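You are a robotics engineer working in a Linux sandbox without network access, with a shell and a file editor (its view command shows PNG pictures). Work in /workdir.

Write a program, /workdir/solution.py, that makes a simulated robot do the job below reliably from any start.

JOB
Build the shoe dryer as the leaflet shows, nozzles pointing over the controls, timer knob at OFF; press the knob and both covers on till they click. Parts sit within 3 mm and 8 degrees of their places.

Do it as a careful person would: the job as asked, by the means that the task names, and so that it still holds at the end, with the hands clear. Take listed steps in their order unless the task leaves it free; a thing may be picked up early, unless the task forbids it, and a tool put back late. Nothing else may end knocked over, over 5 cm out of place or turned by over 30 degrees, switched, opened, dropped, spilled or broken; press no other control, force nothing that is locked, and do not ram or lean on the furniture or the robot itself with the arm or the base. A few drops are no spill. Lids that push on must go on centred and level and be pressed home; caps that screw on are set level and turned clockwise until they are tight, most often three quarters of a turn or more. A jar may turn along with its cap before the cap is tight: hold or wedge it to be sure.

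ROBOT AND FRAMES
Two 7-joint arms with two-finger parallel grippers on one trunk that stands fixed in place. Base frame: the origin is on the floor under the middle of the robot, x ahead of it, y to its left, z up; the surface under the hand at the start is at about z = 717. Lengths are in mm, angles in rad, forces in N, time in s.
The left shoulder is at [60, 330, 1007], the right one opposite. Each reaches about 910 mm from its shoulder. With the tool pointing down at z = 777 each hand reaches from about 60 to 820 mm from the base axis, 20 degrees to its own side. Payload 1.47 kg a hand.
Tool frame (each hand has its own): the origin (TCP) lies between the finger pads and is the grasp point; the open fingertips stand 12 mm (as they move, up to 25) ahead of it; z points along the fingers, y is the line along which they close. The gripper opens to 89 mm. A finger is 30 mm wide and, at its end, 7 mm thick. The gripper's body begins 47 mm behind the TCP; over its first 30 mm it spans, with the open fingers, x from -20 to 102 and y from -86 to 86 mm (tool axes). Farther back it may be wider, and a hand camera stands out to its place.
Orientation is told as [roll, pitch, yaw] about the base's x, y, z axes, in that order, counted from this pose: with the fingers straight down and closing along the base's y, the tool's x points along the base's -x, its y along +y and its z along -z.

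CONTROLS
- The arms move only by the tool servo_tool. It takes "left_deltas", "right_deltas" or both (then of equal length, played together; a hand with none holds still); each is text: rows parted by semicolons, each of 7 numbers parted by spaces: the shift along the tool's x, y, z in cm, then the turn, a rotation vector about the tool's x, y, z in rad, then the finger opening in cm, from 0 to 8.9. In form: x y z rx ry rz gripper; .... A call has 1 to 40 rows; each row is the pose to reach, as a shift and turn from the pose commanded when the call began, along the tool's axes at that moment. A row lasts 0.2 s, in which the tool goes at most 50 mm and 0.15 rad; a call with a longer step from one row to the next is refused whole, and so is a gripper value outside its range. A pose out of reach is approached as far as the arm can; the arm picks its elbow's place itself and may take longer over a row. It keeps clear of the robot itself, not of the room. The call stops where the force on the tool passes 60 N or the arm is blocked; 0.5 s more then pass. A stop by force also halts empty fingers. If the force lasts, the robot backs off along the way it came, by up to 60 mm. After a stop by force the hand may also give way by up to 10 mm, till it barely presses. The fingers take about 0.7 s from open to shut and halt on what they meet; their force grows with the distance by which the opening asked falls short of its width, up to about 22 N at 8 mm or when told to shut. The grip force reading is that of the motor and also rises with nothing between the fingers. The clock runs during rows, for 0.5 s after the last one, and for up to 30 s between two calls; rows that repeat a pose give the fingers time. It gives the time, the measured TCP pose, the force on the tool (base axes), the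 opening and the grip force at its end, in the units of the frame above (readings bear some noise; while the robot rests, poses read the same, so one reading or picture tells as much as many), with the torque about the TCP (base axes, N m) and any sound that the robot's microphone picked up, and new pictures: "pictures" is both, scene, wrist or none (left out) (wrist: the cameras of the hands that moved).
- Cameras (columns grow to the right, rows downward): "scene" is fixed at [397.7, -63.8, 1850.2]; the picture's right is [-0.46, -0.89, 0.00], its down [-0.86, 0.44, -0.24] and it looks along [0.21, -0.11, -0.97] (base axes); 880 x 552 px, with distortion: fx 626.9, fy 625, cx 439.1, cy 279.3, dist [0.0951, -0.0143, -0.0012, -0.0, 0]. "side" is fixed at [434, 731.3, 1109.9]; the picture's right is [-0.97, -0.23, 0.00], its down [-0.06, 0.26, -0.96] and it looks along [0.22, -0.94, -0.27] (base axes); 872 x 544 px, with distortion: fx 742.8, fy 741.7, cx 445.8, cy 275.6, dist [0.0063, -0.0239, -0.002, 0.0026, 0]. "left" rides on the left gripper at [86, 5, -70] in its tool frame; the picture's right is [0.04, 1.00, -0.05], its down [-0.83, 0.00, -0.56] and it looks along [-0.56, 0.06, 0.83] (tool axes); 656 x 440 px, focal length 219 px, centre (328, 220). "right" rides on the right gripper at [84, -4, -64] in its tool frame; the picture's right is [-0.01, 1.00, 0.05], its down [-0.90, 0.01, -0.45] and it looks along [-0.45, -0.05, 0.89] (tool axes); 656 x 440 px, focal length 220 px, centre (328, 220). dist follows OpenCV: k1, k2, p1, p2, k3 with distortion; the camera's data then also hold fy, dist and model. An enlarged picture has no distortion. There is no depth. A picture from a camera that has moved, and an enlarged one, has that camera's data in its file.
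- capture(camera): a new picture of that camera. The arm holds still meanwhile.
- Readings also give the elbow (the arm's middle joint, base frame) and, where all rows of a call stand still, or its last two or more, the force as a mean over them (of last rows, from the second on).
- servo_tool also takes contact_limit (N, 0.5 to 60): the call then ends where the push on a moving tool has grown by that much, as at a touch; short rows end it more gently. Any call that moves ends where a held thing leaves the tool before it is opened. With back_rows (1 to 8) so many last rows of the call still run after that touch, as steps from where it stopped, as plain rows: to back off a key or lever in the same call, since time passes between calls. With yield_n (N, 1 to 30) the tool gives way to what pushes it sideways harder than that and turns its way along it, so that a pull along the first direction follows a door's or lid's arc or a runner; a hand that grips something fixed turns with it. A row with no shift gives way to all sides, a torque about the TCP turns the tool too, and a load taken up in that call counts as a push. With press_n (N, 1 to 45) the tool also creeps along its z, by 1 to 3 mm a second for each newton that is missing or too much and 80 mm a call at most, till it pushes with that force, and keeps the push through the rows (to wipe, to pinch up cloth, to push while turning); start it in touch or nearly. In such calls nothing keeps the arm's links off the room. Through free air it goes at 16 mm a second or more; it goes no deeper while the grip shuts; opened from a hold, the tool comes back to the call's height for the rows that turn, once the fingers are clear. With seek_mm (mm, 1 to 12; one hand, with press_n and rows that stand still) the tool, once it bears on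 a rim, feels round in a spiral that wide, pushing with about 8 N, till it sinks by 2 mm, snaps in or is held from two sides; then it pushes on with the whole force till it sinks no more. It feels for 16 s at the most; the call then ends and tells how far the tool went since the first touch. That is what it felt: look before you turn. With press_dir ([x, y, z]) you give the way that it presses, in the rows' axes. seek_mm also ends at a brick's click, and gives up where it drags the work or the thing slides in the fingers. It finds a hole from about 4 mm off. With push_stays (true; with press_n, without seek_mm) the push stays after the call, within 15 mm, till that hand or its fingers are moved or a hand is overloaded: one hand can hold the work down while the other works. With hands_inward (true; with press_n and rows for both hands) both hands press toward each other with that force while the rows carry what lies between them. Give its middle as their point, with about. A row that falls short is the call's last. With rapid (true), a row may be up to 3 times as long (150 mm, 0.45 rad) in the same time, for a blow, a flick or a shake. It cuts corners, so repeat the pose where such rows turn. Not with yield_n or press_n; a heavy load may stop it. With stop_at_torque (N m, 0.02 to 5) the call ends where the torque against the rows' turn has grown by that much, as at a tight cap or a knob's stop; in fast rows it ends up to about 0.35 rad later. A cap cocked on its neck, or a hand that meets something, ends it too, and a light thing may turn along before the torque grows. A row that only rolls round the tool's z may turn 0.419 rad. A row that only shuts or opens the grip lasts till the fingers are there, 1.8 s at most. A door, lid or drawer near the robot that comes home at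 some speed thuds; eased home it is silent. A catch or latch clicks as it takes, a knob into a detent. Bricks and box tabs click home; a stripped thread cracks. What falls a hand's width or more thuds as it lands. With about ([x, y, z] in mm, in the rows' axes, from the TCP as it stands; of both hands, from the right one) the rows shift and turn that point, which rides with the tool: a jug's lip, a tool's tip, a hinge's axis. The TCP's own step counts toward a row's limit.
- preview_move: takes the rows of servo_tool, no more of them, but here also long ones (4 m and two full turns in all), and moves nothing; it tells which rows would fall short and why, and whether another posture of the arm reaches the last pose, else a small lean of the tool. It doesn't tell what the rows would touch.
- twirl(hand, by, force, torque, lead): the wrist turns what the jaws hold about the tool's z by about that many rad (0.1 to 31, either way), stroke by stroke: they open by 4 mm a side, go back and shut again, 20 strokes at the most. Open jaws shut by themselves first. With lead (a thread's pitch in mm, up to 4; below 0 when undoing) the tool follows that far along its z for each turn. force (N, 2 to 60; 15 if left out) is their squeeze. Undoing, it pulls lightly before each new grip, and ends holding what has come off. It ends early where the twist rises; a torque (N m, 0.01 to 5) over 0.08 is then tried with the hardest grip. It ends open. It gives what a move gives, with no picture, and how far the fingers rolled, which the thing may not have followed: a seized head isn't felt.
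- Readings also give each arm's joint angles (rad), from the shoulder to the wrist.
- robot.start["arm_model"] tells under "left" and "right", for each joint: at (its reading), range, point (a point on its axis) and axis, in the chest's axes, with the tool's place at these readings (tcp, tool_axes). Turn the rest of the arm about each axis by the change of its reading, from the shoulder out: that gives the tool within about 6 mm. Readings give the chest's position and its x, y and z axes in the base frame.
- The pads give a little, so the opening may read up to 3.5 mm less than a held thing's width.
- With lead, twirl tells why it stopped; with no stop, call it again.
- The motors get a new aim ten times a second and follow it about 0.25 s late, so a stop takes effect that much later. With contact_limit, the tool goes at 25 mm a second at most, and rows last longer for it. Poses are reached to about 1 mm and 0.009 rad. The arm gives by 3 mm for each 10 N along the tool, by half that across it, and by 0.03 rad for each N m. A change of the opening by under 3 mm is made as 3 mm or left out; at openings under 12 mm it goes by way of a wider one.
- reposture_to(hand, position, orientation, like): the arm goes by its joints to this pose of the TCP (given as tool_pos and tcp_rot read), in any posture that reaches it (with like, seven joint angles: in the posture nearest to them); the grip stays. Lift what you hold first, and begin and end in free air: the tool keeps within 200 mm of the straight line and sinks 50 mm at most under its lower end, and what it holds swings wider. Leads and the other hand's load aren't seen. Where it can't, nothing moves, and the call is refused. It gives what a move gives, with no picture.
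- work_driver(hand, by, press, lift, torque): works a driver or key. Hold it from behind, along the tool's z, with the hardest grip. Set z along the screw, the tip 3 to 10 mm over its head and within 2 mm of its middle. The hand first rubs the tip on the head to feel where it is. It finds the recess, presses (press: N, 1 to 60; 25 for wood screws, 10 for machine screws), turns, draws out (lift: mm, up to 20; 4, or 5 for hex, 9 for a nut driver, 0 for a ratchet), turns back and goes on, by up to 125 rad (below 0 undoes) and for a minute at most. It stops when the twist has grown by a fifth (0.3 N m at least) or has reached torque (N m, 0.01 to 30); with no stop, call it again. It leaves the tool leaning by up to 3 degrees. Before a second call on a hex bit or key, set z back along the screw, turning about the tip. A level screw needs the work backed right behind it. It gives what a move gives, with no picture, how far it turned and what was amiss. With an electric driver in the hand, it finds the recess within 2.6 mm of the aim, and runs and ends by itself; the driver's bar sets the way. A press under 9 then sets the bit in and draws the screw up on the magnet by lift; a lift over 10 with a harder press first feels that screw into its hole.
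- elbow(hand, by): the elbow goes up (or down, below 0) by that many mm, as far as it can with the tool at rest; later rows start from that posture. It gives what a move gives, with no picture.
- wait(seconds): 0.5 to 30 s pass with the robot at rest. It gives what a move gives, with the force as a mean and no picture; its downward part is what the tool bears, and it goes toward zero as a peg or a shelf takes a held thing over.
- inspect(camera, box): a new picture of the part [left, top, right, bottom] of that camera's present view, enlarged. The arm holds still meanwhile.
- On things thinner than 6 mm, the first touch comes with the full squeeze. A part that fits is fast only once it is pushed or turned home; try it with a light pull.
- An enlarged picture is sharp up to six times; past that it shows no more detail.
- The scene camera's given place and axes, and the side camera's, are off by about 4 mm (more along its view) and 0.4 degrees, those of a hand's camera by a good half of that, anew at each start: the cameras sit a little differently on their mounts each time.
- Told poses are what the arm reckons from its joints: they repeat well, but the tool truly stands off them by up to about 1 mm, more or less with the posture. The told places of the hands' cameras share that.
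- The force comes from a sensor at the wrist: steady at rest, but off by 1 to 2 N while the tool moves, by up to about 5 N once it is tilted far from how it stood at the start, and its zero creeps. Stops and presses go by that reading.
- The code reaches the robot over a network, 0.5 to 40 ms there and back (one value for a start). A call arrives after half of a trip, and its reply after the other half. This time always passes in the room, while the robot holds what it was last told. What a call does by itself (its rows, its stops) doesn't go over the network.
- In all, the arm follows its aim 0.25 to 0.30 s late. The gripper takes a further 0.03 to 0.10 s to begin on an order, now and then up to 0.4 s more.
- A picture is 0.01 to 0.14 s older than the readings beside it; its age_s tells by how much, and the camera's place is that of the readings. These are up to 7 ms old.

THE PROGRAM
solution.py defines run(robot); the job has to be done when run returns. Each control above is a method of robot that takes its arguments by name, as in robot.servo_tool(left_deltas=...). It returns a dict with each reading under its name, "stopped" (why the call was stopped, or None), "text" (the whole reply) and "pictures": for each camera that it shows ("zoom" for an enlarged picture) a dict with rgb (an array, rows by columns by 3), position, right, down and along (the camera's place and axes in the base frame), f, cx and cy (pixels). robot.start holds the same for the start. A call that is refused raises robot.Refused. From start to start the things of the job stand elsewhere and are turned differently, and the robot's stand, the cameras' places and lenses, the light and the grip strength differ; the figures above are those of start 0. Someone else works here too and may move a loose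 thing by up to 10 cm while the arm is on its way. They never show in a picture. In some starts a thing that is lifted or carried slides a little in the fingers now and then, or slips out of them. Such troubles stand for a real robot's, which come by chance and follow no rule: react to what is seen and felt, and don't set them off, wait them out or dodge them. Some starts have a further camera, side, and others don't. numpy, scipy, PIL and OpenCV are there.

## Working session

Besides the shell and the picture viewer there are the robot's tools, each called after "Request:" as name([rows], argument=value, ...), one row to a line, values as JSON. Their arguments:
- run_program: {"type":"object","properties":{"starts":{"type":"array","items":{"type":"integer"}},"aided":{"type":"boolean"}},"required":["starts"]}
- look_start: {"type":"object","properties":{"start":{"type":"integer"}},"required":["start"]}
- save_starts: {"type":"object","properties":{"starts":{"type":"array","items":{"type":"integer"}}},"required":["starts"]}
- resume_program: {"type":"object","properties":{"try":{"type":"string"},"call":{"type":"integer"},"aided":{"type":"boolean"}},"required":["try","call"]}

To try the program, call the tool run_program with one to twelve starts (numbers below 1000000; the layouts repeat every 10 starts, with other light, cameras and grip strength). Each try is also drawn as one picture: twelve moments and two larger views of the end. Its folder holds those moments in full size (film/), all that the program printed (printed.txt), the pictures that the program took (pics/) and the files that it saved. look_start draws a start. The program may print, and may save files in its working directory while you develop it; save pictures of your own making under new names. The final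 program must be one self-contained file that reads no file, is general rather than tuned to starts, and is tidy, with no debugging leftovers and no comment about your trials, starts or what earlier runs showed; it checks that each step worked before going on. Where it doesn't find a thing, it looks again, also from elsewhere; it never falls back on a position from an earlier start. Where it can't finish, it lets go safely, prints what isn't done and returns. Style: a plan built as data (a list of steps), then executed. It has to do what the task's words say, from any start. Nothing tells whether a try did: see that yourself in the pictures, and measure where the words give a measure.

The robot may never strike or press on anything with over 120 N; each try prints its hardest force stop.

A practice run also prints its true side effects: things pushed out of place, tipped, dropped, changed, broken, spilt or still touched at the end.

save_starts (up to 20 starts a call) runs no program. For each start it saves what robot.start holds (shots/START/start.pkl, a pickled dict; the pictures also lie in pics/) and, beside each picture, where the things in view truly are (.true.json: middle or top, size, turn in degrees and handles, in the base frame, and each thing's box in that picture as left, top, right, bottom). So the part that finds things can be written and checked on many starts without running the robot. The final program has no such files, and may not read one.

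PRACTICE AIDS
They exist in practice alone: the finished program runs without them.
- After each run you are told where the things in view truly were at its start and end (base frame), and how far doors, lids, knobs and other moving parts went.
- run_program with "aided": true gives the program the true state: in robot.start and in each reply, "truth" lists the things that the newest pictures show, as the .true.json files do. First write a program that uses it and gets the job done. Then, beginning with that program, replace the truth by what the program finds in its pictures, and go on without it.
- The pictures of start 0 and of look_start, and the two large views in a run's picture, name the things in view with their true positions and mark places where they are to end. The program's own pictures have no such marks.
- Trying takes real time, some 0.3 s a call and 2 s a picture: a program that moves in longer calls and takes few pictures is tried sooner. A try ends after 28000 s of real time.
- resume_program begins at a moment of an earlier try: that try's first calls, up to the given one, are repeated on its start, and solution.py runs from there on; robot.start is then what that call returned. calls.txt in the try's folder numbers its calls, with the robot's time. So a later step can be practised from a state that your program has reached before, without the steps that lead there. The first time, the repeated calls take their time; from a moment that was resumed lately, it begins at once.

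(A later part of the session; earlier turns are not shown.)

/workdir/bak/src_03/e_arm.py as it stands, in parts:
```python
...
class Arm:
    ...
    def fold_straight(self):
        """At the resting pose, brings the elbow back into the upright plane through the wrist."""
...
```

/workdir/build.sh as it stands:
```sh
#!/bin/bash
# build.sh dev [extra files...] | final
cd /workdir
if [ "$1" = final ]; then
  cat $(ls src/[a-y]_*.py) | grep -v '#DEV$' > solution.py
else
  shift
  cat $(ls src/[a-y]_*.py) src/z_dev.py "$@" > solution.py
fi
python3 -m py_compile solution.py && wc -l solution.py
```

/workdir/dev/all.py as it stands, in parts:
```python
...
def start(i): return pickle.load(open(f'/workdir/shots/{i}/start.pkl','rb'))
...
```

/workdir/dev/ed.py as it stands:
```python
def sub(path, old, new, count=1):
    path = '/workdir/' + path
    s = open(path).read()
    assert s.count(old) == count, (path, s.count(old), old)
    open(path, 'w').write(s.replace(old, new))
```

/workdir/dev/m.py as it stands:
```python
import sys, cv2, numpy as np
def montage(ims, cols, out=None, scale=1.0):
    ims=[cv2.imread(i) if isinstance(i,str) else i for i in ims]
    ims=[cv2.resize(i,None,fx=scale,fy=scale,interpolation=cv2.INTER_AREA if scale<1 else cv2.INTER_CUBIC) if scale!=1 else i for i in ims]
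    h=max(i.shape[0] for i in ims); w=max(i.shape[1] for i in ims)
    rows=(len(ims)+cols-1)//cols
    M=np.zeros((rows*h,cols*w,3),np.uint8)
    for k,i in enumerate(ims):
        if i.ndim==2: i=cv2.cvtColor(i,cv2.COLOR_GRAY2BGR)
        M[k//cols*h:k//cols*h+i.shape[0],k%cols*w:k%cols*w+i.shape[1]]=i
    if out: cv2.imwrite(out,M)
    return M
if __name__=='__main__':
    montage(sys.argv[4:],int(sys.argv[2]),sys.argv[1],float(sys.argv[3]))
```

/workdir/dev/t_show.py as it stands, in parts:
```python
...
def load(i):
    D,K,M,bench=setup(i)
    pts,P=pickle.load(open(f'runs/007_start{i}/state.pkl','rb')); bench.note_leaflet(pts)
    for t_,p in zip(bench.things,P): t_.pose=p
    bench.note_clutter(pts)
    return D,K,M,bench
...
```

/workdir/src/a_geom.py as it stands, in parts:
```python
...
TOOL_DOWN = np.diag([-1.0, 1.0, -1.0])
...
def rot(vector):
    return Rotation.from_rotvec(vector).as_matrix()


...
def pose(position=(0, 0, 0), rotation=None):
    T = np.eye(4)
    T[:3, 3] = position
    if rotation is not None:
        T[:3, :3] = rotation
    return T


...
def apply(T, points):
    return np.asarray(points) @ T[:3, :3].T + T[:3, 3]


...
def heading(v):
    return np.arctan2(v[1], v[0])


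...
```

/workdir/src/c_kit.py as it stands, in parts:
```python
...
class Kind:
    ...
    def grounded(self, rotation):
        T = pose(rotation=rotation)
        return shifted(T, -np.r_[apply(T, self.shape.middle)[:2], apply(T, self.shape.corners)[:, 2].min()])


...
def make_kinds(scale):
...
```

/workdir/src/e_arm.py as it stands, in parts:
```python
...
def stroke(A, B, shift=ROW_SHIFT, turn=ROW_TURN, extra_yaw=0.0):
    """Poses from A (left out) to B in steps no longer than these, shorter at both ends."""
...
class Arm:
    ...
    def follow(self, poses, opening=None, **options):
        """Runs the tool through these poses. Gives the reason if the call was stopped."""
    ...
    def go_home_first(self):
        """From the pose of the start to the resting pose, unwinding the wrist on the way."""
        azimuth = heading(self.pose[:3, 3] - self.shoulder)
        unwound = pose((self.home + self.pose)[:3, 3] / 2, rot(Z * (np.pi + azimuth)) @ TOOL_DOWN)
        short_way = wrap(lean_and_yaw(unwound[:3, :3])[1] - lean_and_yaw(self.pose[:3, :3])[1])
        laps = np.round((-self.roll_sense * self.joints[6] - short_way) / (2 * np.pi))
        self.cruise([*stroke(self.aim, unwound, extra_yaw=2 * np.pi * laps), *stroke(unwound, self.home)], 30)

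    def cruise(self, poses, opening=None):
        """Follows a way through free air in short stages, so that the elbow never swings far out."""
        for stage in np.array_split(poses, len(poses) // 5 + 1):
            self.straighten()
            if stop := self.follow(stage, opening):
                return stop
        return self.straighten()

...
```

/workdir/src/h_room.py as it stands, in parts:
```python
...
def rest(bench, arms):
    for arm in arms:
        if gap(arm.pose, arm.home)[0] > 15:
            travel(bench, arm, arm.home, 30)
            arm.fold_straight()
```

```bash
cd /workdir && ls runs | tail -5 && cat runs/014_start15/log.txt | cut -c1-220 | head -60; cat dev/lg.sh dev/seg.sh dev/all.py
```

```text
011_start13
012_start0
012_start13
013_start15
014_start15
   2 reposture left -1.28 1.89 204.87 220.89 0.57 3.17 t=4.4
   2    #2 t=6 l 5  at [ 505.8  400.3 1055.2] err [-0.2 -0.2 -0.1] 0.001 o 30.10 F [ 0.2  0.  -0.1] elb 203  
   4 reposture left 1.92 -0.29 203.32 8.44 0.55 2.21 t=9.2
   5    #4 t=11 l 5  at [ 483.6  392.5 1051.3] err [-0.7 -0.6  0.1] 0.002 o 30.10 F [-0.1  0.   0.3] elb 11  
   6 reposture left -0.24 0.04 11.84 2.22 1.12 0.31 t=11.9
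   6    #6 t=14 l 5  at [ 462.6  385.3 1047.4] err [-0.  -0.3  0.2] 0.001 o 30.10 F [ 0.   0.3 -0.1] elb 6  
   7    #7 t=15 l 5  at [ 441.3  378.4 1043.5] err [0.4 0.2 0.3] 0.003 o 30.10 F [ 0.2 -0.2 -0.1] elb 14  
   8    #8 t=17 l 5  at [ 418.7  370.6 1039.3] err [-0.6 -0.2  0.1] 0.004 o 30.10 F [-0.1 -0.2  0.3] elb 32  
   8 reposture left 0.25 -0.02 32.70 2.51 1.03 0.31 t=17.7
   9    #10 t=19 l 5  at [ 387.1  359.8 1033.1] err [-0.   0.  -0.1] 0.004 o 30.10 F [ 0.  -0.1  0. ] elb 4  
  10    #11 t=21 l 5  at [ 335.8  341.8 1024. ] err [-0.1 -0.4  0.3] 0.006 o 30.10 F [ 0.2 -0.2  0.1] elb 25  
  11    #12 t=22 l 4  at [ 300.   330.3 1016.9] err [ 0.   0.4 -0.1] 0.002 o 30.10 F [0.2 0.1 0. ] elb 48  
  11    #13 t=24 r 5  at [ 443.   -68.5 1040.3] err [-0.2 -0.5 -0.1] 0.003 o 29.40 F [ 0.1 -0.3  0.2] elb 1  
  12    #14 t=26 r 5  at [ 423.1 -105.2 1037.2] err [ 0.  -0.3  0.1] 0.006 o 29.40 F [ 0.1  0.1 -0.2] elb 5  
  13    #15 t=27 r 5  at [ 402.6 -142.4 1033.4] err [-0.3 -0.6 -0.4] 0.003 o 29.40 F [0.1 0.  0.1] elb 12  
  14    #16 t=28 r 4  at [ 386.8 -172.2 1031.7] err [ 0.  -0.8  0.5] 0.004 o 30.10 F [0.  0.  0.2] elb 19  
  15    #17 t=30 r 4  at [ 356.2 -227.3 1025.9] err [-0.3 -0.6 -0.3] 0.005 o 30.10 F [ 0.2 -0.2  0.3] elb 13  
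  15    #18 t=31 r 4  at [ 299.8 -330.2 1016.7] err [-0.2 -0.1 -0.3] 0.003 o 29.40 F [0.1 0.1 0.1] elb 57  
  17 base in scene [np.float64(0.87), np.float64(0.87), np.float64(0.49), np.float64(0.49)] [752.8 178.7 747.5] yaw -80.1 tilt 0.0
  18    #20 t=34 l 4  at [ 407.6  279.  1001.8] err [-0.8  0.7  0.7] 0.004 o 0.00 F [-0.1 -0.2  0. ] elb 6  
  19    #21 t=35 l 4  at [532.2 219.2 982.5] err [-0.1 -0.1 -0.4] 0.007 o 0.00 F [0.2 0.1 0. ] elb 0  
  20    #22 t=37 l 4  at [656.2 160.5 965.7] err [0.  0.2 0.9] 0.004 o 0.00 F [-0.1 -0.2 -0.1] elb 5  
  21    #23 t=38 l 3  at [733.4 123.9 953.2] err [-0.2  0.5 -0.2] 0.002 o 0.00 F [-0.2 -0.2 -0.1] elb 2  
  22    #25 t=41 l 5  at [735.7 169.5 948.8] err [ 0.1 -0.4 -1.1] 0.005 o 0.00 F [-0.4 -0.3  0. ] elb 0  
  24    #26 t=43 l 5  at [738.2 221.9 945.8] err [ 0.3  0.3 -0.1] 0.002 o 0.00 F [ 0.1 -0.2 -0.1] elb 3  
  25    #27 t=44 l 4  at [740.1 257.5 943.5] err [ 0.6 -0.3  0.4] 0.004 o 0.00 F [0.1 0.  0.1] elb 5  
  26    #29 t=46 l 5  at [728.3 231.  942.2] err [-0.1 -0.6  0.2] 0.007 o 0.00 F [-0.1 -0.1  0.3] elb 0  
  27    #30 t=48 l 5  at [716.3 202.3 940.7] err [ 0.2 -0.2 -0.1] 0.005 o 0.00 F [-0.1  0.4  0. ] elb 7  
  28    #31 t=49 l 4  at [706.8 178.8 940. ] err [ 0.6 -0.5  0.1] 0.003 o 0.00 F [ 0.2 -0.4  0.2] elb 12  
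  29    #32 t=50 l 4  at [696.8 155.6 939.8] err [ 0.4 -0.4  0.9] 0.006 o 0.00 F [ 0.  -0.2 -0.1] elb 18  
  29 reposture left 0.20 0.04 18.92 4.24 1.14 0.15 t=51.4
  30    #34 t=53 l 4  at [686.9 132.4 937.5] err [ 0.4 -0.3 -0.5] 0.003 o 0.00 F [ 0.  -0.2 -0.1] elb 10  
  31    #35 t=54 l 4  at [678.1 111.9 937.1] err [ 0.2 -0.4 -0. ] 0.005 o 0.00 F [ 0.  -0.3  0. ] elb 15  
  32    #37 t=56 l 4  at [617.2 211.3 982.1] err [-0.6  0.1 -0.1] 0.003 o 0.00 F [-0.2 -0.2  0. ] elb 3  
  33    #38 t=57 l 4  at [ 548.7  324.1 1033.3] err [-0.4 -0.1 -0.4] 0.006 o 0.00 F [-0.4  0.   0.2] elb 0  
  34    #39 t=59 l 4  at [ 480.3  438.  1084.9] err [-0.   0.7 -0.3] 0.003 o 0.00 F [-0.4 -0.5 -0.3] elb 31  
  35    #40 t=60 l 3  at [ 437.6  508.1 1116.8] err [ 0.2  0.2 -0.6] 0.006 o 0.00 F [-0.4 -0.2 -0.1] elb 67  
  36 reposture left -0.29 -0.09 67.41 19.63 1.16 0.26 t=60.8
  37    #43 t=62 l 3  at [ 383.2  482.5 1116.9] err [ 0.1  0.2 -0.5] 0.005 o 0.00 F [-0.6 -0.5 -0.3] elb 24  
  38    #45 t=63 l 3  at [ 408.6  427.9 1117.4] err [-0.1 -0.1  0. ] 0.007 o 0.00 F [-0.2 -0.1 -0.1] elb 22  
  39    #47 t=64 l 3  at [ 449.6  447.3 1116.9] err [ 0.2  0.1 -0.5] 0.005 o 0.00 F [-0.5 -0.6 -0.1] elb 12  
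  40    #49 t=67 l 4  at [ 528.4  355.7 1119.4] err [-0.4  0.7 -0.5] 0.005 o 0.00 F [-0.4 -0.4  0. ] elb 27  
  41 reposture left 0.19 0.01 27.88 0.86 1.14 0.23 t=68.4
  42    #51 t=70 l 3  at [ 596.4  276.7 1122.3] err [-0.4  0.7  0.2] 0.002 o 0.00 F [-0.5 -0.2 -0.4] elb 3  
  43    #52 t=72 l 3  at [ 653.4  210.6 1123.5] err [-0.2  0.5 -0.4] 0.005 o 0.00 F [-0.6 -0.2 -0.2] elb 0  
  44    #54 t=73 l 3  at [ 594.4  223.  1123.4] err [-0.3  1.  -0.5] 0.001 o 0.00 F [-0.6 -0.4 -0.5] elb 5  
  45    #56 t=74 l 3  at [ 582.2  164.  1123.8] err [-0.7  0.9 -0.1] 0.002 o 0.00 F [-0.3 -0.3 -0.3] elb 10  
  46 reposture left 0.20 -0.02 10.64 1.27 1.21 0.23 t=76.0
  47    #59 t=77 l 3  at [ 627.3  154.3 1123.4] err [ 0.3  0.1 -0.5] 0.002 o 0.00 F [-0.2 -0.8  0. ] elb 0  
  49    #61 t=79 l 4  at [ 522.7  210.4 1089.6] err [-0.2  0.3 -0.3] 0.004 o 30.10 F [ 0.2 -0.5 -0.1] elb 6  
  50    #62 t=80 l 4  at [ 404.   274.4 1051.4] err [-0.   0.4  0.4] 0.005 o 30.10 F [ 0.2 -0.3  0.2] elb 26  
  50    #63 t=82 l 4  at [ 299.7  330.2 1016.4] err [-0.3  0.3 -0.6] 0.004 o 30.10 F [0.3 0.  0.1] elb 65  
  51 reposture left -0.20 -0.04 65.20 12.28 0.86 0.23 t=82.6
#!/bin/bash
# lg.sh run_dir : a short account
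grep -E "TROUBLE|FITTED|sought|leant|blocked" /workdir/runs/$1/log.txt | cut -c1-${2:-150} | sed -e 's/FITTED /+/' -e 's/ False$//' -e 's/^ *//' | tr '\n' ';'; echo; tail -n 3 /workdir/runs/$1/printed.txt | grep -v "Trying anew"
#!/bin/bash
# seg.sh run from_s to_s [grep pattern] : compact log between two times
awk -v a=$2 -v b=$3 '$1>=a && $1<=b' /workdir/runs/$1/log.txt | grep -E "${4:-.}" | grep -vE "^ *[0-9]+ (elbow|reposture)" | sed -E -e "s/, 'press_dir': \[[^]]*\]//" -e "s/'contact_limit'/cl/" -e "s/stopped in row ([0-9]+) \((right|left) hand\): /STOP\1 /" -e "s/; the commanded pose[^[]*//" -e "s/the force on the tool changed by as much as was asked/touch/" -e "s/ t=[0-9]+//" -e "s/, 'stops so far: [0-9]+'//" -e "s/\['stops so far: [0-9]+'\]//" -e 's/ +/ /g' | cut -c1-${5:-200}
import sys,glob,json,time,pickle; sys.path.insert(0,'/workdir/dev')
from m import montage
for _f in sorted(glob.glob('/workdir/src/*.py')): exec(compile(open(_f).read(),_f,'exec'))
LOGFILE=None
def start(i): return pickle.load(open(f'/workdir/shots/{i}/start.pkl','rb'))
def unpk(p):
    p=dict(p); p['rgb']=cv2.imdecode(p['rgb'],1); return p
```

```bash
cd /workdir && python3 - <<'E'
import pickle, numpy as np
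np.set_printoptions(precision=3, suppress=True, linewidth=200)
for s in (0,5,15,9,2):
    d=pickle.load(open(f'shots/{s}/start.pkl','rb'))
    for side in ('left','right'):
        print(s, side, d[f'{side}_joint angles'], d[f'{side}_tool_pos'], d[f'{side}_elbow'])
d=pickle.load(open(f'shots/0/start.pkl','rb'))
for side in ('left','right'):
    m=d['arm_model'][side]
    for k in m: print(side,k,np.array(m[k]))
E
```

```text
0 left [0.443, 0.14, 0.248, 1.787, -0.038, 1.218, -2.44] [463.0, 7.3, 997.9] [137.1, 279.1, 1289.9]
0 right [-1.204, -0.307, 0.827, 2.129, 0.237, 1.236, 2.66] [460.5, -445.5, 1008.0] [75.9, -265.0, 1296.8]
5 left [1.216, -0.681, -0.965, 2.058, -0.545, 1.522, -2.74] [448.1, 368.7, 1056.8] [44.0, 496.1, 1253.9]
5 right [0.218, 0.243, 0.442, 1.702, -0.108, 1.222, -2.456] [502.0, -20.4, 988.5] [169.0, -283.0, 1280.0]
15 left [1.651, -0.799, -1.276, 1.749, -0.759, 1.651, -2.726] [525.5, 407.2, 1058.9] [126.1, 524.9, 1222.1]
15 right [0.517, 0.065, 0.122, 1.745, -0.009, 1.332, -2.503] [461.4, -34.8, 1043.4] [118.0, -289.0, 1296.0]
9 left [1.211, -0.607, -0.707, 2.196, -0.382, 1.44, -2.489] [400.2, 232.9, 1050.9] [45.0, 467.9, 1270.0]
9 right [0.803, -0.29, -0.15, 2.012, -0.042, 1.415, -2.473] [379.1, -99.0, 1079.2] [42.0, -360.1, 1302.9]
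2 left [1.26, -0.459, -0.763, 2.217, -0.325, 1.285, -2.494] [419.3, 195.6, 1013.1] [65.1, 431.9, 1286.0]
2 right [1.145, -0.265, -0.614, 2.002, -0.155, 1.36, -2.562] [436.7, -151.1, 1057.4] [73.0, -375.0, 1301.0]
left at [ 0.444  0.14   0.248  1.787 -0.038  1.218 -2.44 ]
left range [[-3.054  3.054]
 [-2.025  2.059]
 [-3.054  3.054]
 [-0.052  3.159]
 [-3.054  3.054]
 [-1.658  3.107]
 [-3.054  3.054]]
left point [[ 60.  330.    0. ]
 [ 60.  330.    0. ]
 [ 97.  312.4 290.1]
 [136.9 279.1 283. ]
 [404.6  56.4 237.6]
 [404.6  56.4 237.6]
 [462.7   7.3 140.6]]
left axis [[ 0.     0.    -1.   ]
 [ 0.429  0.903  0.   ]
 [-0.126  0.06  -0.99 ]
 [ 0.636  0.771 -0.034]
 [-0.717  0.606  0.345]
 [ 0.646  0.763  0.001]
 [-0.001 -0.     1.   ]]
left slides [False False False False False False False]
left tcp [462.9   7.3  -9.2]
left tool_axes [[-1.     0.001 -0.001]
 [ 0.001  1.     0.   ]
 [ 0.001  0.    -1.   ]]
right at [-1.205 -0.308  0.827  2.129  0.238  1.235  2.659]
right range [[-3.054  3.054]
 [-2.025  2.059]
 [-3.054  3.054]
 [-0.052  3.159]
 [-3.054  3.054]
 [-1.658  3.107]
 [-3.054  3.054]]
right point [[  60.  -330.     0. ]
 [  60.  -330.     0. ]
 [  28.3 -247.2  279.3]
 [  76.5 -265.   290. ]
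 [ 393.4 -410.3  247.8]
 [ 393.4 -410.3  247.8]
 [ 460.6 -445.5  150.7]]
right axis [[ 0.     0.     1.   ]
 [ 0.934  0.358  0.   ]
 [-0.108  0.283  0.953]
 [ 0.382  0.897 -0.223]
 [ 0.836 -0.438 -0.331]
 [ 0.464  0.886 -0.   ]
 [-0.001  0.    -1.   ]]
right slides [False False False False False False False]
right tcp [ 460.4 -445.4    0.9]
right tool_axes [[-1.    -0.     0.001]
 [-0.     1.     0.   ]
 [-0.001  0.    -1.   ]]
```

```bash
cd /workdir && python3 - <<'E'
exec(open('/workdir/dev/ed.py').read())
sub('src/h_room.py', "            arm.fold_straight()\n", "")
sub('src/e_arm.py', '''        """From the pose of the start to the resting pose, unwinding the wrist on the way."""
        azimuth = heading(self.pose[:3, 3] - self.shoulder)
        unwound = pose((self.home + self.pose)[:3, 3] / 2, rot(Z * (np.pi + azimuth)) @ TOOL_DOWN)
''', '''        """Unwinds the wrist where it stands at the start, and goes to the resting pose."""
        unwound = pose(self.pose[:3, 3], rot(Z * (np.pi + heading(self.pose[:3, 3] - self.shoulder))) @ TOOL_DOWN)
''')
sub('src/e_arm.py', '''        self.cruise([*stroke(self.aim, unwound, extra_yaw=2 * np.pi * laps), *stroke(unwound, self.home)], 30)
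''', '''        self.follow(stroke(self.aim, unwound, extra_yaw=2 * np.pi * laps), 30)
        self.cruise(stroke(unwound, self.home))
''')
E
./build.sh dev exp/x3.py
```

```text
2537 solution.py
```

Request:
run_program(starts=[15], aided=true)

```text
start 15: the program ran to its end; ended at 448 s after 368 calls; force stops 0; side effects: none; picture: runs/015_start15/film.png
truly, at the start (base frame, mm): fan wheel middle [442.0, 501.0, 733.0], turned 98.0 degrees; air filter middle [509.0, 234.0, 731.0], turned 38.0 degrees; cedar block middle [752.0, -252.0, 726.0], turned 31.0 degrees; drip cup middle [634.0, 134.0, 730.0], turned 58.0 degrees; long air tube middle [699.0, 380.0, 790.0], turned -76.0 degrees; toe nozzle middle [727.0, 441.0, 740.0], turned -80.0 degrees; drip cup middle [545.0, 83.0, 730.0], turned -148.0 degrees; long air tube middle [615.0, 365.0, 790.0], turned 100.0 degrees; toe nozzle middle [546.0, 500.0, 732.0], turned -24.0 degrees; drip cup middle [548.0, 12.0, 730.0], turned -155.0 degrees; short air tube middle [604.0, -249.0, 762.0], turned 4.0 degrees; toe nozzle middle [902.0, -121.0, 728.0], turned 110.0 degrees; drip cup middle [675.0, -274.0, 722.0], turned 94.0 degrees; short air tube middle [711.0, -169.0, 762.0], turned -61.0 degrees; toe nozzle middle [784.0, -36.0, 735.0], turned 37.0 degrees; intake cover middle [489.0, 401.0, 733.0], turned -159.0 degrees
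truly, at the end (base frame, mm): fan wheel middle [442.0, 501.0, 733.0], turned 98.0 degrees; air filter middle [509.0, 234.0, 731.0], turned 38.0 degrees; cedar block middle [752.0, -252.0, 726.0], turned 31.0 degrees; drip cup middle [634.0, 134.0, 730.0], turned 58.0 degrees; long air tube middle [699.0, 380.0, 790.0], turned -76.0 degrees; toe nozzle middle [611.0, -69.0, 740.0], turned -39.0 degrees; drip cup middle [545.0, 83.0, 730.0], turned -148.0 degrees; long air tube middle [615.0, 365.0, 790.0], turned 100.0 degrees; toe nozzle middle [546.0, 500.0, 732.0], turned -24.0 degrees; drip cup middle [548.0, 12.0, 730.0], turned -155.0 degrees; short air tube middle [604.0, -249.0, 762.0], turned 4.0 degrees; toe nozzle middle [902.0, -121.0, 728.0], turned 110.0 degrees; drip cup middle [675.0, -274.0, 722.0], turned 94.0 degrees; short air tube middle [711.0, -169.0, 762.0], turned -61.0 degrees; toe nozzle middle [784.0, -36.0, 735.0], turned 37.0 degrees; intake cover middle [489.0, 401.0, 733.0], turned -159.0 degrees
Not fitted: cedar block, fan wheel, air filter, timer knob, cedar cover, intake cover, drip cup, drip cup, drip cup, drip cup, short tube, short tube, long tube, long tube, nozzle, nozzle, nozzle, nozzle.
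```

```bash
cd /workdir && grep -E "EXP|SHOT|RESULT|TROUBLE|MOVE|reposture.*t=[0-9]\.|reposture.*t=[12][0-9]\." runs/015_start15/log.txt | cut -c1-230; ls runs/015_start15/*.jpg | wc -l
```

```text
   4 reposture left -1.27 0.09 22.91 0.52 0.35 1.41 t=8.7
  11 reposture right -0.29 -0.05 95.53 17.17 0.71 0.34 t=23.1
  15 reposture left 0.26 0.26 2.61 2.61 0.00 0.00 t=28.4
 107 EXP 30 0 True
 107 MOVE nozzle left cost 5.10 lean 14>52 w 22.74 open [39. 32.] tips [-7.5  0.  13.6] from [739.2 480.4 736.9] yaw -80.6 tilt 84.1 to board [636.3 -97.2 736.2] yaw -125.0 tilt 65.1 short 0
 124 MOVE nozzle left cost 4.53 lean 14>52 w 22.74 open [39. 32.] tips [-7.5  0.  13.6] from [738.4 480.8 737.7] yaw -71.9 tilt 84.8 to board [636.3 -97.2 736.2] yaw -125.0 tilt 65.1 short 0
 145 SHOT 1 TRUE off [-0.3 -0.7 -0.6] yaw -124.0 tilt 65
 148 SHOT 2 TRUE off [ 1.7  1.3 -0.6] yaw -125.0 tilt 68
 150 SHOT 3 TRUE off [ 8.7 13.3 -1.6] yaw 178.0 tilt 85
 152 SHOT 4 TRUE off [ 8.7 13.3 -1.6] yaw 178.0 tilt 85
 159 RESULT [ 628.5 -107.3  739.4] yaw -173.8 tilt 85.9
 160 EXP 25 0 True
 160 MOVE nozzle left cost 5.47 lean 15>56 w 22.74 open [39. 28.] tips [-8.5  0.  13.9] from [ 628.5 -107.3  739.4] yaw -173.8 tilt 85.9 to board [593.8 -34.2 735.5] yaw 10.0 tilt 63.8 short 0
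 166 MOVE nozzle left cost 4.93 lean 10>56 w 22.74 open [39. 28.] tips [-8.5  0.  13.9] from [ 628.  -108.1  734.4] yaw 174.9 tilt 80.2 to board [593.8 -34.2 735.5] yaw 10.0 tilt 63.8 short 0
 187 SHOT 5 TRUE off [-0.4  1.4 -0.2] yaw 10.0 tilt 63
 190 SHOT 6 TRUE off [0.6 1.4 0.8] yaw 10.0 tilt 62
 195 SHOT 7 TRUE off [ 6.6  1.4 -0.2] yaw 14.0 tilt 62
 198 SHOT 8 TRUE off [10.6  2.4  4.8] yaw 14.0 tilt 60
 206 RESULT [581.  -36.9 730.9] yaw 13.9 tilt 60.8
 207 MOVE nozzle right cost 4.72 lean 0>51 w 28.33 open [44. 37.] tips [ 0.   6.7 15.8] from [581.  -36.9 730.9] yaw 13.9 tilt 60.8 to board [561.7 -83.5 741.4] yaw 100.0 tilt 72.4 short 3
 214 MOVE nozzle right cost 4.04 lean 0>51 w 28.33 open [44. 37.] tips [ 0.   0.7 12.3] from [580.4 -36.6 730.7] yaw 14.2 tilt 60.7 to board [ 579.8 -109.3  741.4] yaw 145.0 tilt 72.4 short 3
 243 EXP 25 5 True
 243 MOVE nozzle left cost 4.95 lean 16>56 w 22.74 open [39. 32.] tips [-3.8  0.  12.2] from [566.5 -99.3 740.4] yaw 61.3 tilt 86.7 to board [593.8 -34.2 740.5] yaw 10.0 tilt 63.8 short 5
 246 MOVE nozzle left cost 4.41 lean 10>56 w 22.74 open [39. 32.] tips [-3.8  0.  12.2] from [567.2 -99.6 734.8] yaw 90.7 tilt 80.5 to board [593.8 -34.2 740.5] yaw 10.0 tilt 63.8 short 5
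 262 SHOT 9 TRUE off [ 0.3  0.6 -0.5] yaw 10.0 tilt 63
 264 SHOT 10 TRUE off [-11.7  -1.4   3.5] yaw -43.0 tilt 85
 265 SHOT 11 TRUE off [-11.7  -1.4   3.5] yaw -43.0 tilt 85
 267 SHOT 12 TRUE off [-11.7  -1.4   3.5] yaw -43.0 tilt 85
 277 RESULT [600.4 -33.8 736.3] yaw -21.4 tilt 81.0
 277 EXP 20 10 True
 277 MOVE nozzle left cost 5.89 lean 11>61 w 22.74 open [39. 32.] tips [-0.9  0.  11.2] from [600.4 -33.8 736.3] yaw -21.4 tilt 81.0 to board [594.  -34.2 744.6] yaw 10.0 tilt 62.8 short 10
 277 TROUBLE the left hand did not get there: there is no clear way
 281 EXP 25 0 True
 281 MOVE nozzle right cost 6.30 lean 11>56 w 22.74 open [39. 28.] tips [-8.5  0.  13.9] from [600.4 -33.8 736.3] yaw -21.4 tilt 81.0 to board [567.7 -51.8 735.5] yaw 55.0 tilt 63.8 short 0
 285 MOVE nozzle right cost 5.82 lean 14>56 w 22.74 open [39. 28.] tips [-8.5  0.  13.9] from [598.8 -33.9 737.4] yaw -44.7 tilt 84.6 to board [567.7 -51.8 735.5] yaw 55.0 tilt 63.8 short 0
 298 SHOT 13 TRUE off [-0.7  0.5  0.6] yaw 55.0 tilt 64
 301 SHOT 14 TRUE off [1.3 1.5 2.6] yaw 55.0 tilt 62
 305 SHOT 15 TRUE off [4.3 4.5 1.6] yaw 58.0 tilt 63
 308 SHOT 16 TRUE off [5.3 8.5 6.6] yaw 59.0 tilt 60
 313 RESULT [561.5 -61.  730.9] yaw 59.0 tilt 60.8
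 314 MOVE nozzle right cost 4.54 lean 0>51 w 28.33 open [44. 37.] tips [ 0.   0.7 12.3] from [561.5 -61.  730.9] yaw 59.0 tilt 60.8 to board [ 579.8 -109.3  741.4] yaw 145.0 tilt 72.4 short 3
 318 MOVE nozzle right cost 4.04 lean 0>51 w 28.33 open [44. 37.] tips [ 0.   0.7 12.3] from [561.2 -61.8 730.7] yaw 58.8 tilt 60.8 to board [ 579.8 -109.3  741.4] yaw 145.0 tilt 72.4 short 3
 342 EXP 20 10 True
 342 MOVE nozzle left cost 5.04 lean 17>61 w 22.74 open [39. 32.] tips [-3.8  0.  12.2] from [562.3 -96.6 739.9] yaw 57.9 tilt 87.0 to board [594.  -34.2 744.6] yaw 10.0 tilt 62.8 short 10
 346 MOVE nozzle left cost 4.99 lean 10>61 w 22.74 open [39. 32.] tips [-3.8  0.  12.2] from [562.9 -96.7 733.7] yaw 91.6 tilt 80.4 to board [594.  -34.2 744.6] yaw 10.0 tilt 62.8 short 10
 361 SHOT 17 TRUE off [0.4 0.6 0.7] yaw 10.0 tilt 62
 362 SHOT 18 TRUE off [-8.6 -5.4  6.7] yaw -39.0 tilt 85
 363 SHOT 19 TRUE off [-8.6 -5.4  6.7] yaw -39.0 tilt 85
 365 SHOT 20 TRUE off [-8.6 -5.4  6.7] yaw -39.0 tilt 85
 375 RESULT [594.9 -30.4 737. ] yaw -38.3 tilt 84.1
20
```

```bash
cd /workdir && python3 dev/m.py v/tip.jpg 4 0.55 runs/015_start15/tip0[1-8].jpg runs/015_start15/tip1[3-6].jpg && python3 -c "
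import cv2; print(cv2.imread('/workdir/v/tip.jpg').shape)"
```

```text
(726, 1444, 3)
```

View /workdir/v/tip.jpg

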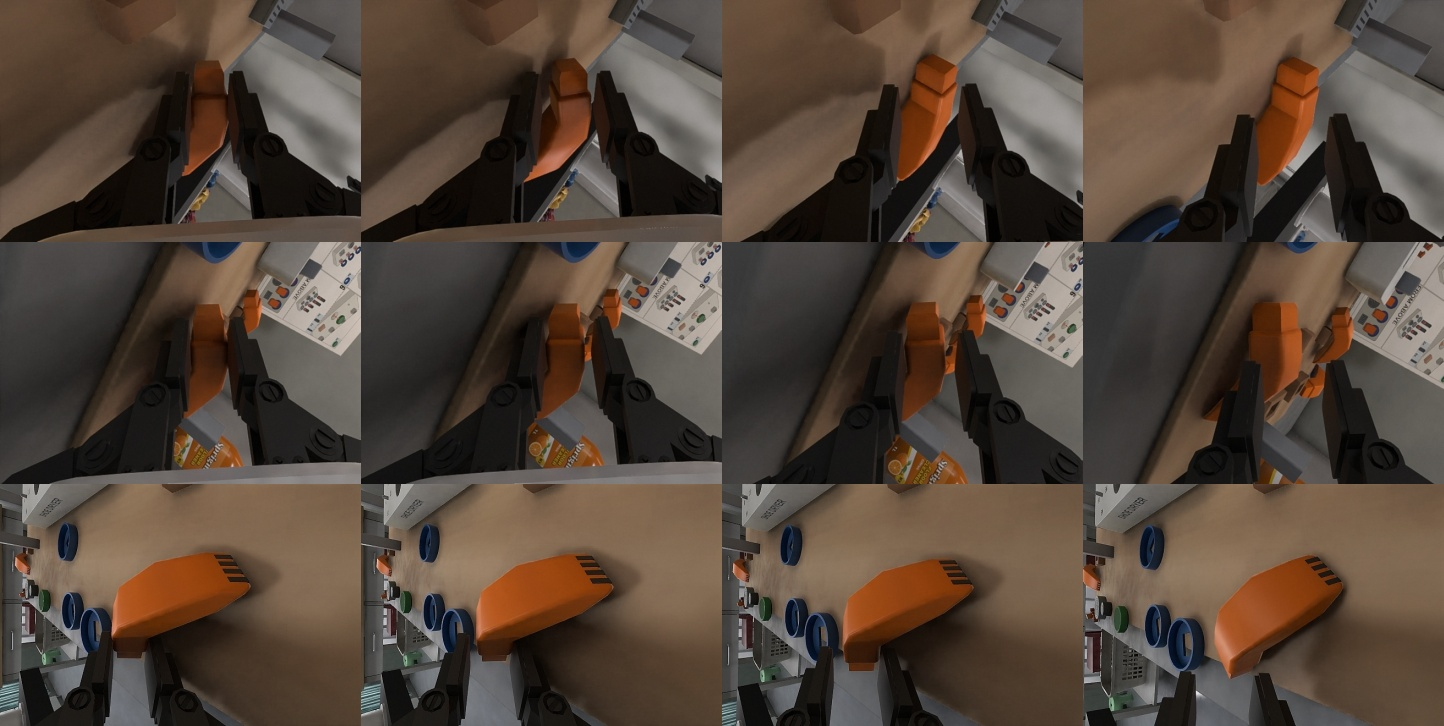

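```bash
cd /workdir && cp -r src bak/src_04 && cat dev/t_cover.py && python3 - <<'E'
exec(open('/workdir/dev/all.py').read())
K=make_kinds(1.0)
for n,kind in K.items():
    if not kind.grips: continue
    handy = kind.rests[1 if kind.name == "nozzle" else 0][:3, :3]
    out=[]
    for axis in (X,Y,-X,-Y):
        h=[apply(kind.grounded(rot(axis*np.radians(a))@handy),kind.shape.weight_at)[2] for a in range(0,91)]
        out.append(int(np.cumprod(np.diff(h)>0).sum()))
    print(n,out,kind.shape.weight_at, [np.round(r[2,:3],2).tolist() for r in kind.rests])
E
```

```text
exec(open('/workdir/dev/all.py').read())
seen=set()
for f in sorted(glob.glob('/workdir/runs/012_start13/ck/0*.pkl')):
    w, = fetch(f); b = w.bench
    due=[s for s in w.steps if not s.done]
    if not due or due[0].part in seen: continue
    st=due[0]; seen.add(st.part)
    if sys.argv[1:] and st.part.split()[0] not in sys.argv[1:]: continue
    th=[t for t in b.loose() if t.kind.name==st.part][0]
    for k,rest in enumerate(th.kind.rests):
        if k==0: continue
        th.pose = spots_on_board(b, th.kind, [rest], (th,))[1].pose
        t=time.time()
        for lvl,a in enumerate(actions_for(b,[th],goals_for(st,w.steps,b.base,th.kind))):
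            if a: break
        ln = lambda S: np.degrees(np.arccos(-(S.pose @ a.grasp)[2, 2].clip(-1, 1)))
        print(st.part, k, (-rest[2,:3]).round(1), 'level', lvl, type(a).__name__, ('cost %.1f lean %d>%d %s %s short %d' % (a.cost, ln(a.source), ln(a.target), 'seat' if a.target.step else 'station', show(a.target.pose)[-10:], a.target.short)) if isinstance(a, Move) else '', '%.0fs' % (time.time()-t))
drip cup [81, 81, 81, 81] [0.   0.   4.13] [[0.0, 0.0, 1.0], [-0.0, 0.0, -1.0], [-1.0, 0.0, 0.0], [-0.0, -1.0, 0.0]]
air filter [79, 79, 79, 79] [-0.    0.    7.43] [[0.0, 0.0, 1.0], [-0.0, 0.0, -1.0], [-1.0, 0.0, 0.0]]
nozzle [70, 37, 84, 37] [  0.   -10.5   42.18] [[0.0, 0.0, 1.0], [-0.0, 0.87, 0.49], [-0.99, 0.0, 0.1], [0.99, 0.0, 0.1], [0.0, -0.64, -0.77], [0.0, -0.64, -0.77]]
fan wheel [69, 69, 69, 69] [-0.   -0.    7.91] [[0.0, 0.0, 1.0], [-0.74, 0.03, -0.67], [-0.99, 0.04, -0.12]]
intake cover [66, 66, 66, 66] [-0.    0.   11.96] [[0.0, 0.0, 1.0], [-0.0, 0.0, -1.0], [-1.0, 0.0, 0.0]]
cedar cover [54, 63, 54, 63] [ 0.   -0.   10.67] [[0.0, 0.0, 1.0], [-0.0, 0.0, -1.0], [-1.0, 0.0, 0.0], [-0.0, -1.0, 0.0]]
long tube [10, 12, 10, 12] [ 0.   0.  67.3] [[0.0, 0.0, 1.0], [-1.0, 0.0, 0.0], [-0.0, -1.0, 0.0]]
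short tube [17, 21, 17, 21] [ 0.    0.   38.35] [[0.0, 0.0, 1.0], [-1.0, 0.0, 0.0], [-0.0, -1.0, 0.0]]
cedar block [44, 56, 44, 56] [ 0.    0.   11.05] [[0.0, 0.0, 1.0], [-0.0, 0.0, -1.0], [-1.0, 0.0, 0.0], [-0.0, -1.0, 0.0]]
timer knob [61, 61, 61, 61] [0.   0.   8.56] [[0.0, 0.0, 1.0], [-0.0, 0.0, -1.0], [-1.0, 0.0, 0.0]]
```

```bash
cd /workdir && cat src/g_search.py
```

```text
# ======================================================================================
# Finding parts in a picture
# ======================================================================================

EDGE_DIRECTIONS = 8
CELL = 1.5      # grid of the search


class Palette:
    """Tells the kit's colours apart for one camera, judged by the white base and the wooden board."""

    def __init__(self, photos, deck, board):
        def usual(points):
            pixels = [(photo, photo.project(points[photo.open_to(points)]).astype(int)) for photo in photos]
            return np.median(np.vstack([photo.rgb[at[:, 1], at[:, 0]] for photo, at in pixels]), 0)

        spread = np.array(list(itertools.product(np.linspace(-0.9, 0.9, 40), np.linspace(-0.9, 0.9, 20), [0])))
        bare = apply(board.pose, spread * [*board.half, 0])
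        self.white = usual(apply(deck.pose, spread * [*deck.half, 0]))
        self.wood = hues(usual(bare[deck.beyond(bare).max(1) > 25]), self.white)

    def masks(self, rgb):
        red, blue, light = hues(rgb, self.white)
        warmth = (red - blue) / (self.wood[0] - self.wood[1])
        masks = {"red": red > self.wood[0] + 0.2, "blue": blue - red > 0.5, "green": (red < -0.1) & (blue < -0.06)}
        plain = (warmth < 0.4) & ~np.any(list(masks.values()), 0)
        return masks | {"wood": (warmth > 0.5) & (red < self.wood[0] + 0.3), "grey": plain,
                        "black": plain & (light < self.wood[2] - 0.2), "white": plain & (light > -0.25)}


def from_above(photo, region, grain):
    """The picture as the same camera would take it looking straight down on this level region."""
    flat = copy.copy(photo)
    flat.pose = pose(photo.eye, region.pose[:3, :3] * [1, -1, -1])
    flat.f = (photo.eye[2] - region.z) / grain
    flat.size = 2 * np.ceil(region.half / grain).astype(int)
    flat.centre = flat.size / 2 - flat.local(region.pose[:3, 3])[:2] / grain
    before, after = (np.array([[v.f, 0, v.centre[0]], [0, v.f, v.centre[1]], [0, 0, 1]]) for v in (photo, flat))
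    warp = after @ flat.pose[:3, :3].T @ photo.pose[:3, :3] @ inv(before)
    flat.rgb = cv2.warpPerspective(photo.rgb, warp, tuple(flat.size), borderMode=cv2.BORDER_REPLICATE)
    flat._blurred = {}
    return flat


def silhouette(view, shape, T):
    mask = np.zeros(view.size[::-1], np.uint8)
    triangles = apply(T, shape.triangles)
    for triangle in np.clip(view.project(triangles[(view.local(triangles)[..., 2] > 1).any(1)]), -2e4, 2e4):
        cv2.fillConvexPoly(mask, triangle.round().astype(np.int32), 1)
    return mask.astype(bool)


def colour_share(kind, T, photos, others):
    """How much of a part at this pose shows the colour that it should have."""
    right = total = 0
    for photo in photos:
        points = apply(T, kind.shape.skin[::2])
        at = photo.project(points[photo.open_to(points, others)]).round().astype(int)
        right += photo.palette.masks(photo.blurred(0.8)[at[:, 1], at[:, 0]])[kind.colour].sum()
        total += len(at)
    return right / max(total, 1)


def overlap(body, other):
    """The share of one body's skin that lies on or in the other."""
    (shape, T), (other_shape, other_T) = body, other
    into = inv(other_T) @ T
    if length(apply(into, shape.middle) - other_shape.middle) > shape.radius + other_shape.radius:
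        return 0.0
    points = apply(into, shape.skin[::3])
    distance, nearest = cKDTree(other_shape.skin).query(points, k=3)
    depth = np.sum((other_shape.skin[nearest] - points[:, None]) * other_shape.skin_normals[nearest], 2)
    alike = np.sum(shape.skin_normals[::3] @ into[:3, :3].T * other_shape.skin_normals[nearest[:, 0]], 1) > 0.5
    return np.mean((depth.min(1) > 1.5) | (alike & (distance[:, 0] < 4)))


class Search:
    """Tries a kind's outlines all over a region of one picture."""

    def __init__(self, bench, photo, region):
        self.bench, self.region = bench, region
        fine = from_above(photo, region, CELL / 2)
        self.view = from_above(photo, region, CELL)
        self.view.centre, self.view.size = fine.centre / 2, fine.size // 2
        image = fine.blurred(0.8)
        masks = photo.palette.masks(image)
        hidden = ~photo.shows(photo.project(fine.on_level(np.indices(fine.size).T, region.z)))
        hidden |= ~fine.rgb.any(2)
        for screen in photo.screens + bench.screens:
            hidden |= silhouette(fine, *screen)
        for thing in bench.known():
            hidden |= silhouette(fine, *thing.body) & masks[thing.kind.colour]
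        hidden = cv2.dilate(hidden.astype(np.uint8), disc(5)).astype(bool)
        tones = np.log(image + 18) @ OPPONENT.T
        dx, dy = (cv2.Sobel(tones, -1, *order, scale=0.2) for order in ((1, 0), (0, 1)))
        angles = np.arange(EDGE_DIRECTIONS) * np.pi / EDGE_DIRECTIONS
        rises = [length(dy * np.float32(np.cos(a)) - dx * np.float32(np.sin(a))) for a in angles]
        self.edges = []
        for k, rise in enumerate(rises):
            strength = np.maximum(rise - 1.5 * rises[k - EDGE_DIRECTIONS // 2], 0) * ~hidden
            clearness = cv2.GaussianBlur(cv2.dilate(strength ** 2 / (strength ** 2 + 0.05 ** 2), disc(5)), (0, 0), 1)
            self.edges.append(clearness[::2, ::2])
        self.edges, self.hidden = np.array(self.edges), hidden[::2, ::2]
        self.masks = {colour: (mask & ~hidden)[::2, ::2].astype(np.float32) for colour, mask in masks.items()}

    def guesses(self, kind, rests):
        """Poses at which the kind may lie, the likeliest first."""
        shape, view, coloured = kind.shape, self.view, self.masks[kind.colour]
        layers = np.maximum([*(self.edges - 0.4 * self.edges.mean(0)), coloured], 0.45 * self.hidden).astype(np.float32)
        span = int(1.6 * shape.radius / CELL)
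        lively = self.edges.max(0) * cv2.dilate(coloured, disc(3))
        cells = pixels_of((cv2.blur(coloured, (span, span)) > 0.06) & (cv2.blur(lively, (span, span)) > 0.05))
        spots = view.on_level(cells, self.region.z)
        found = []
        for rest in rests:
            height = apply(rest, shape.corners)[:, 2].max()
            patch = np.clip(7 * (view.eye[2] - self.region.z) / height, 25, 160)
            patches = np.unique(np.floor(spots[:, :2] / patch), axis=0, return_inverse=True)[1].ravel()
            for number in np.unique(patches):
                here, middle = cells[patches == number], spots[patches == number].mean(0)
                for yaw in self.yaws(kind, rest):
                    T = pose(middle) @ spin(yaw) @ rest
                    scores = self.scores(layers, shape, T, here - view.project(middle))
                    for _ in range(2):
                        best = scores.argmax()
                        found.append((scores[best], shifted(T, view.on_level(here[best], self.region.z) - middle)))
                        scores = scores * (length(here - here[best]) > 25 / CELL)
        guesses = []
        for score, T in sorted(found, key=lambda item: -item[0])[:300]:
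            T = self.bench.laid(shape, T, view.eye)
            rivals = [other for other in guesses if length(apply(other, shape.middle) - apply(T, shape.middle)) < 18]
            if score > 0.3 and len(rivals) < 3 and all(gap(T, other)[1] > 0.4 for other in rivals):
                guesses.append(T)
        return guesses

    def yaws(self, kind, rest):
        upright = abs(rest[2, 2]) > 0.99
        period = 2 * np.pi / (kind.turns if upright or "tube" in kind.name else 1)
        if not kind.grips:
            return heading(self.bench.board.pose[:, 0]) + np.array([0, np.pi / 2])
        reach = length(apply(rest, kind.shape.corners)[:, :2]).max()
        return np.linspace(0, period, int(np.ceil(period / max(6 / reach, 0.15) - 0.3)), endpoint=False)

    def scores(self, layers, shape, T, shifts):
        index, trust = shape.lines_seen(apply(inv(T), self.view.eye))
        index = index[np.searchsorted(np.cumsum(trust), np.linspace(0, 0.999, 70) * trust.sum())]
        points = apply(T, np.vstack([shape.points[index], shape.skin[:30]]))
        pixels = self.view.project(points)
        along = self.view.project(points[:70] + shape.tangents[index] @ T[:3, :3].T) - pixels[:70]
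        layer = np.r_[np.round(heading(along.T) * EDGE_DIRECTIONS / np.pi) % EDGE_DIRECTIONS, [EDGE_DIRECTIONS] * 30]
        steps = np.array([1, layers.shape[2]])
        offsets = np.round(pixels + shifts[0]) @ steps + layer * layers[0].size
        values = layers.take(offsets.astype(int)[:, None] + (np.round(shifts - shifts[0]) @ steps).astype(int), mode="clip")
        return values[:70].mean(0) * np.minimum(values[70:].mean(0) + 0.2, 1)


def rest_spring(shift=8.0, lift=4.0, tilt=10.0, yaw=20.0):
    return spring((shift, shift, lift), (tilt, tilt, yaw))


def fit_part(kind, T, photos, others, stiffness=None, reaches=(4, 3, 2, 1.5, 1, 0.7)):
    """Fits a part in these photos. Its support also tells whether the colour is right."""
    shape, stiffness = kind.shape, rest_spring() if stiffness is None else stiffness
    crops = [crop for photo in photos if (crop := photo.crop(apply(T, shape.corners), 12 + 2 * reaches[0], 0.2))]
    others = [(s, P) for s, P in others if length(apply(P, s.middle) - T[:3, 3]) < s.radius + 200]
    fit = fit_shape(shape, T, crops, stiffness, others, reaches)
    if kind.is_round and kind.turns <= 2 and fit.support < 0.9:
        turns = np.arange(0, 2 * np.pi / kind.turns, 0.2)
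        supports = [marks_support(shape, fit.pose @ spin(angle), crops, others) for angle in turns]
        if max(supports) > supports[0] + 5:
            best = fit.pose @ spin(turns[np.argmax(supports)])
            fit = max(fit, fit_shape(shape, best, crops, stiffness, others, (2, 1.5, 1, 0.7)), key=lambda f: f.support)
    fit.support *= min(1.0, colour_share(kind, fit.pose, crops, others) + 0.3)
    return fit


def marks_support(shape, T, photos, others):
    """How much length of those lines of a round part that move as it turns lies on edges."""
    moving = np.abs(np.sum(unit(shape.points * [1, 1, 0]) * shape.tangents, 1)) > 0.2
    lines = [photo.lines_of(shape, T, others) for photo in photos]
    share, seen = edge_support(shape, T, photos, [(index[moving[index]], trust[moving[index]]) for index, trust in lines], 1.2)
    return share * seen * (seen > 15)


def fit_at_rest(bench, kind, T, photos, but=()):
    """One camera tells height and tilt poorly, so those of T are kept unless others fit clearly better."""
    others = bench.bodies(but)
    fit = fit_part(kind, T, photos, others, rest_spring(lift=0.2, tilt=0.3, yaw=20 if kind.grips else 1))
    if kind.grips and fit.support < 0.88:
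        free = fit_part(kind, T, photos, others)
        if free.support > fit.support + 0.05:
            corners = apply(free.pose, kind.shape.corners)
            sunk = -np.minimum(corners[:, 2] - bench.table, bench.board.distance(corners)).min(initial=0)
            sight = photos[0].eye - corners.mean(0)
            fit, fit.pose = free, shifted(free.pose, sight * sunk / sight[2])
    return fit


def find_missing(bench, photos, region, things):
    """Looks in the first photo for those of the things whose place is not known; all photos have a say."""
    search = None
    kinds = list(dict.fromkeys(thing.kind for thing in things))
    for (least, unusual), kind in itertools.product([(0.7, False), (0.58, True)], kinds):
        missing = [thing for thing in things if thing.kind is kind and thing.pose is None]
        if not missing or (unusual and not kind.grips):
            continue
        search = search or Search(bench, photos[0], region)
        guesses = (T for T in search.guesses(kind, kind.rests[:None if unusual else len(kind.usual)])
                   if bench.has_room_for(kind, T))
        fits = [fit_at_rest(bench, kind, T, photos) for T in itertools.islice(guesses, 4 * len(missing) + 4)]
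        for fit in sorted(fits, key=lambda f: -f.support):
            if fit.support > 0.5 and bench.has_room_for(kind, fit.pose) and (unusual or not missing or fit.support < 0.75): log('     found', kind.name, unusual, len(missing), fit.support, fit.seen, show(fit.pose))  #DEV
            if missing and fit.support > least and fit.seen > 4 * kind.shape.radius and bench.has_room_for(kind, fit.pose):
                thing = missing.pop()
                thing.pose, thing.support, search = fit.pose, fit.support, None
```

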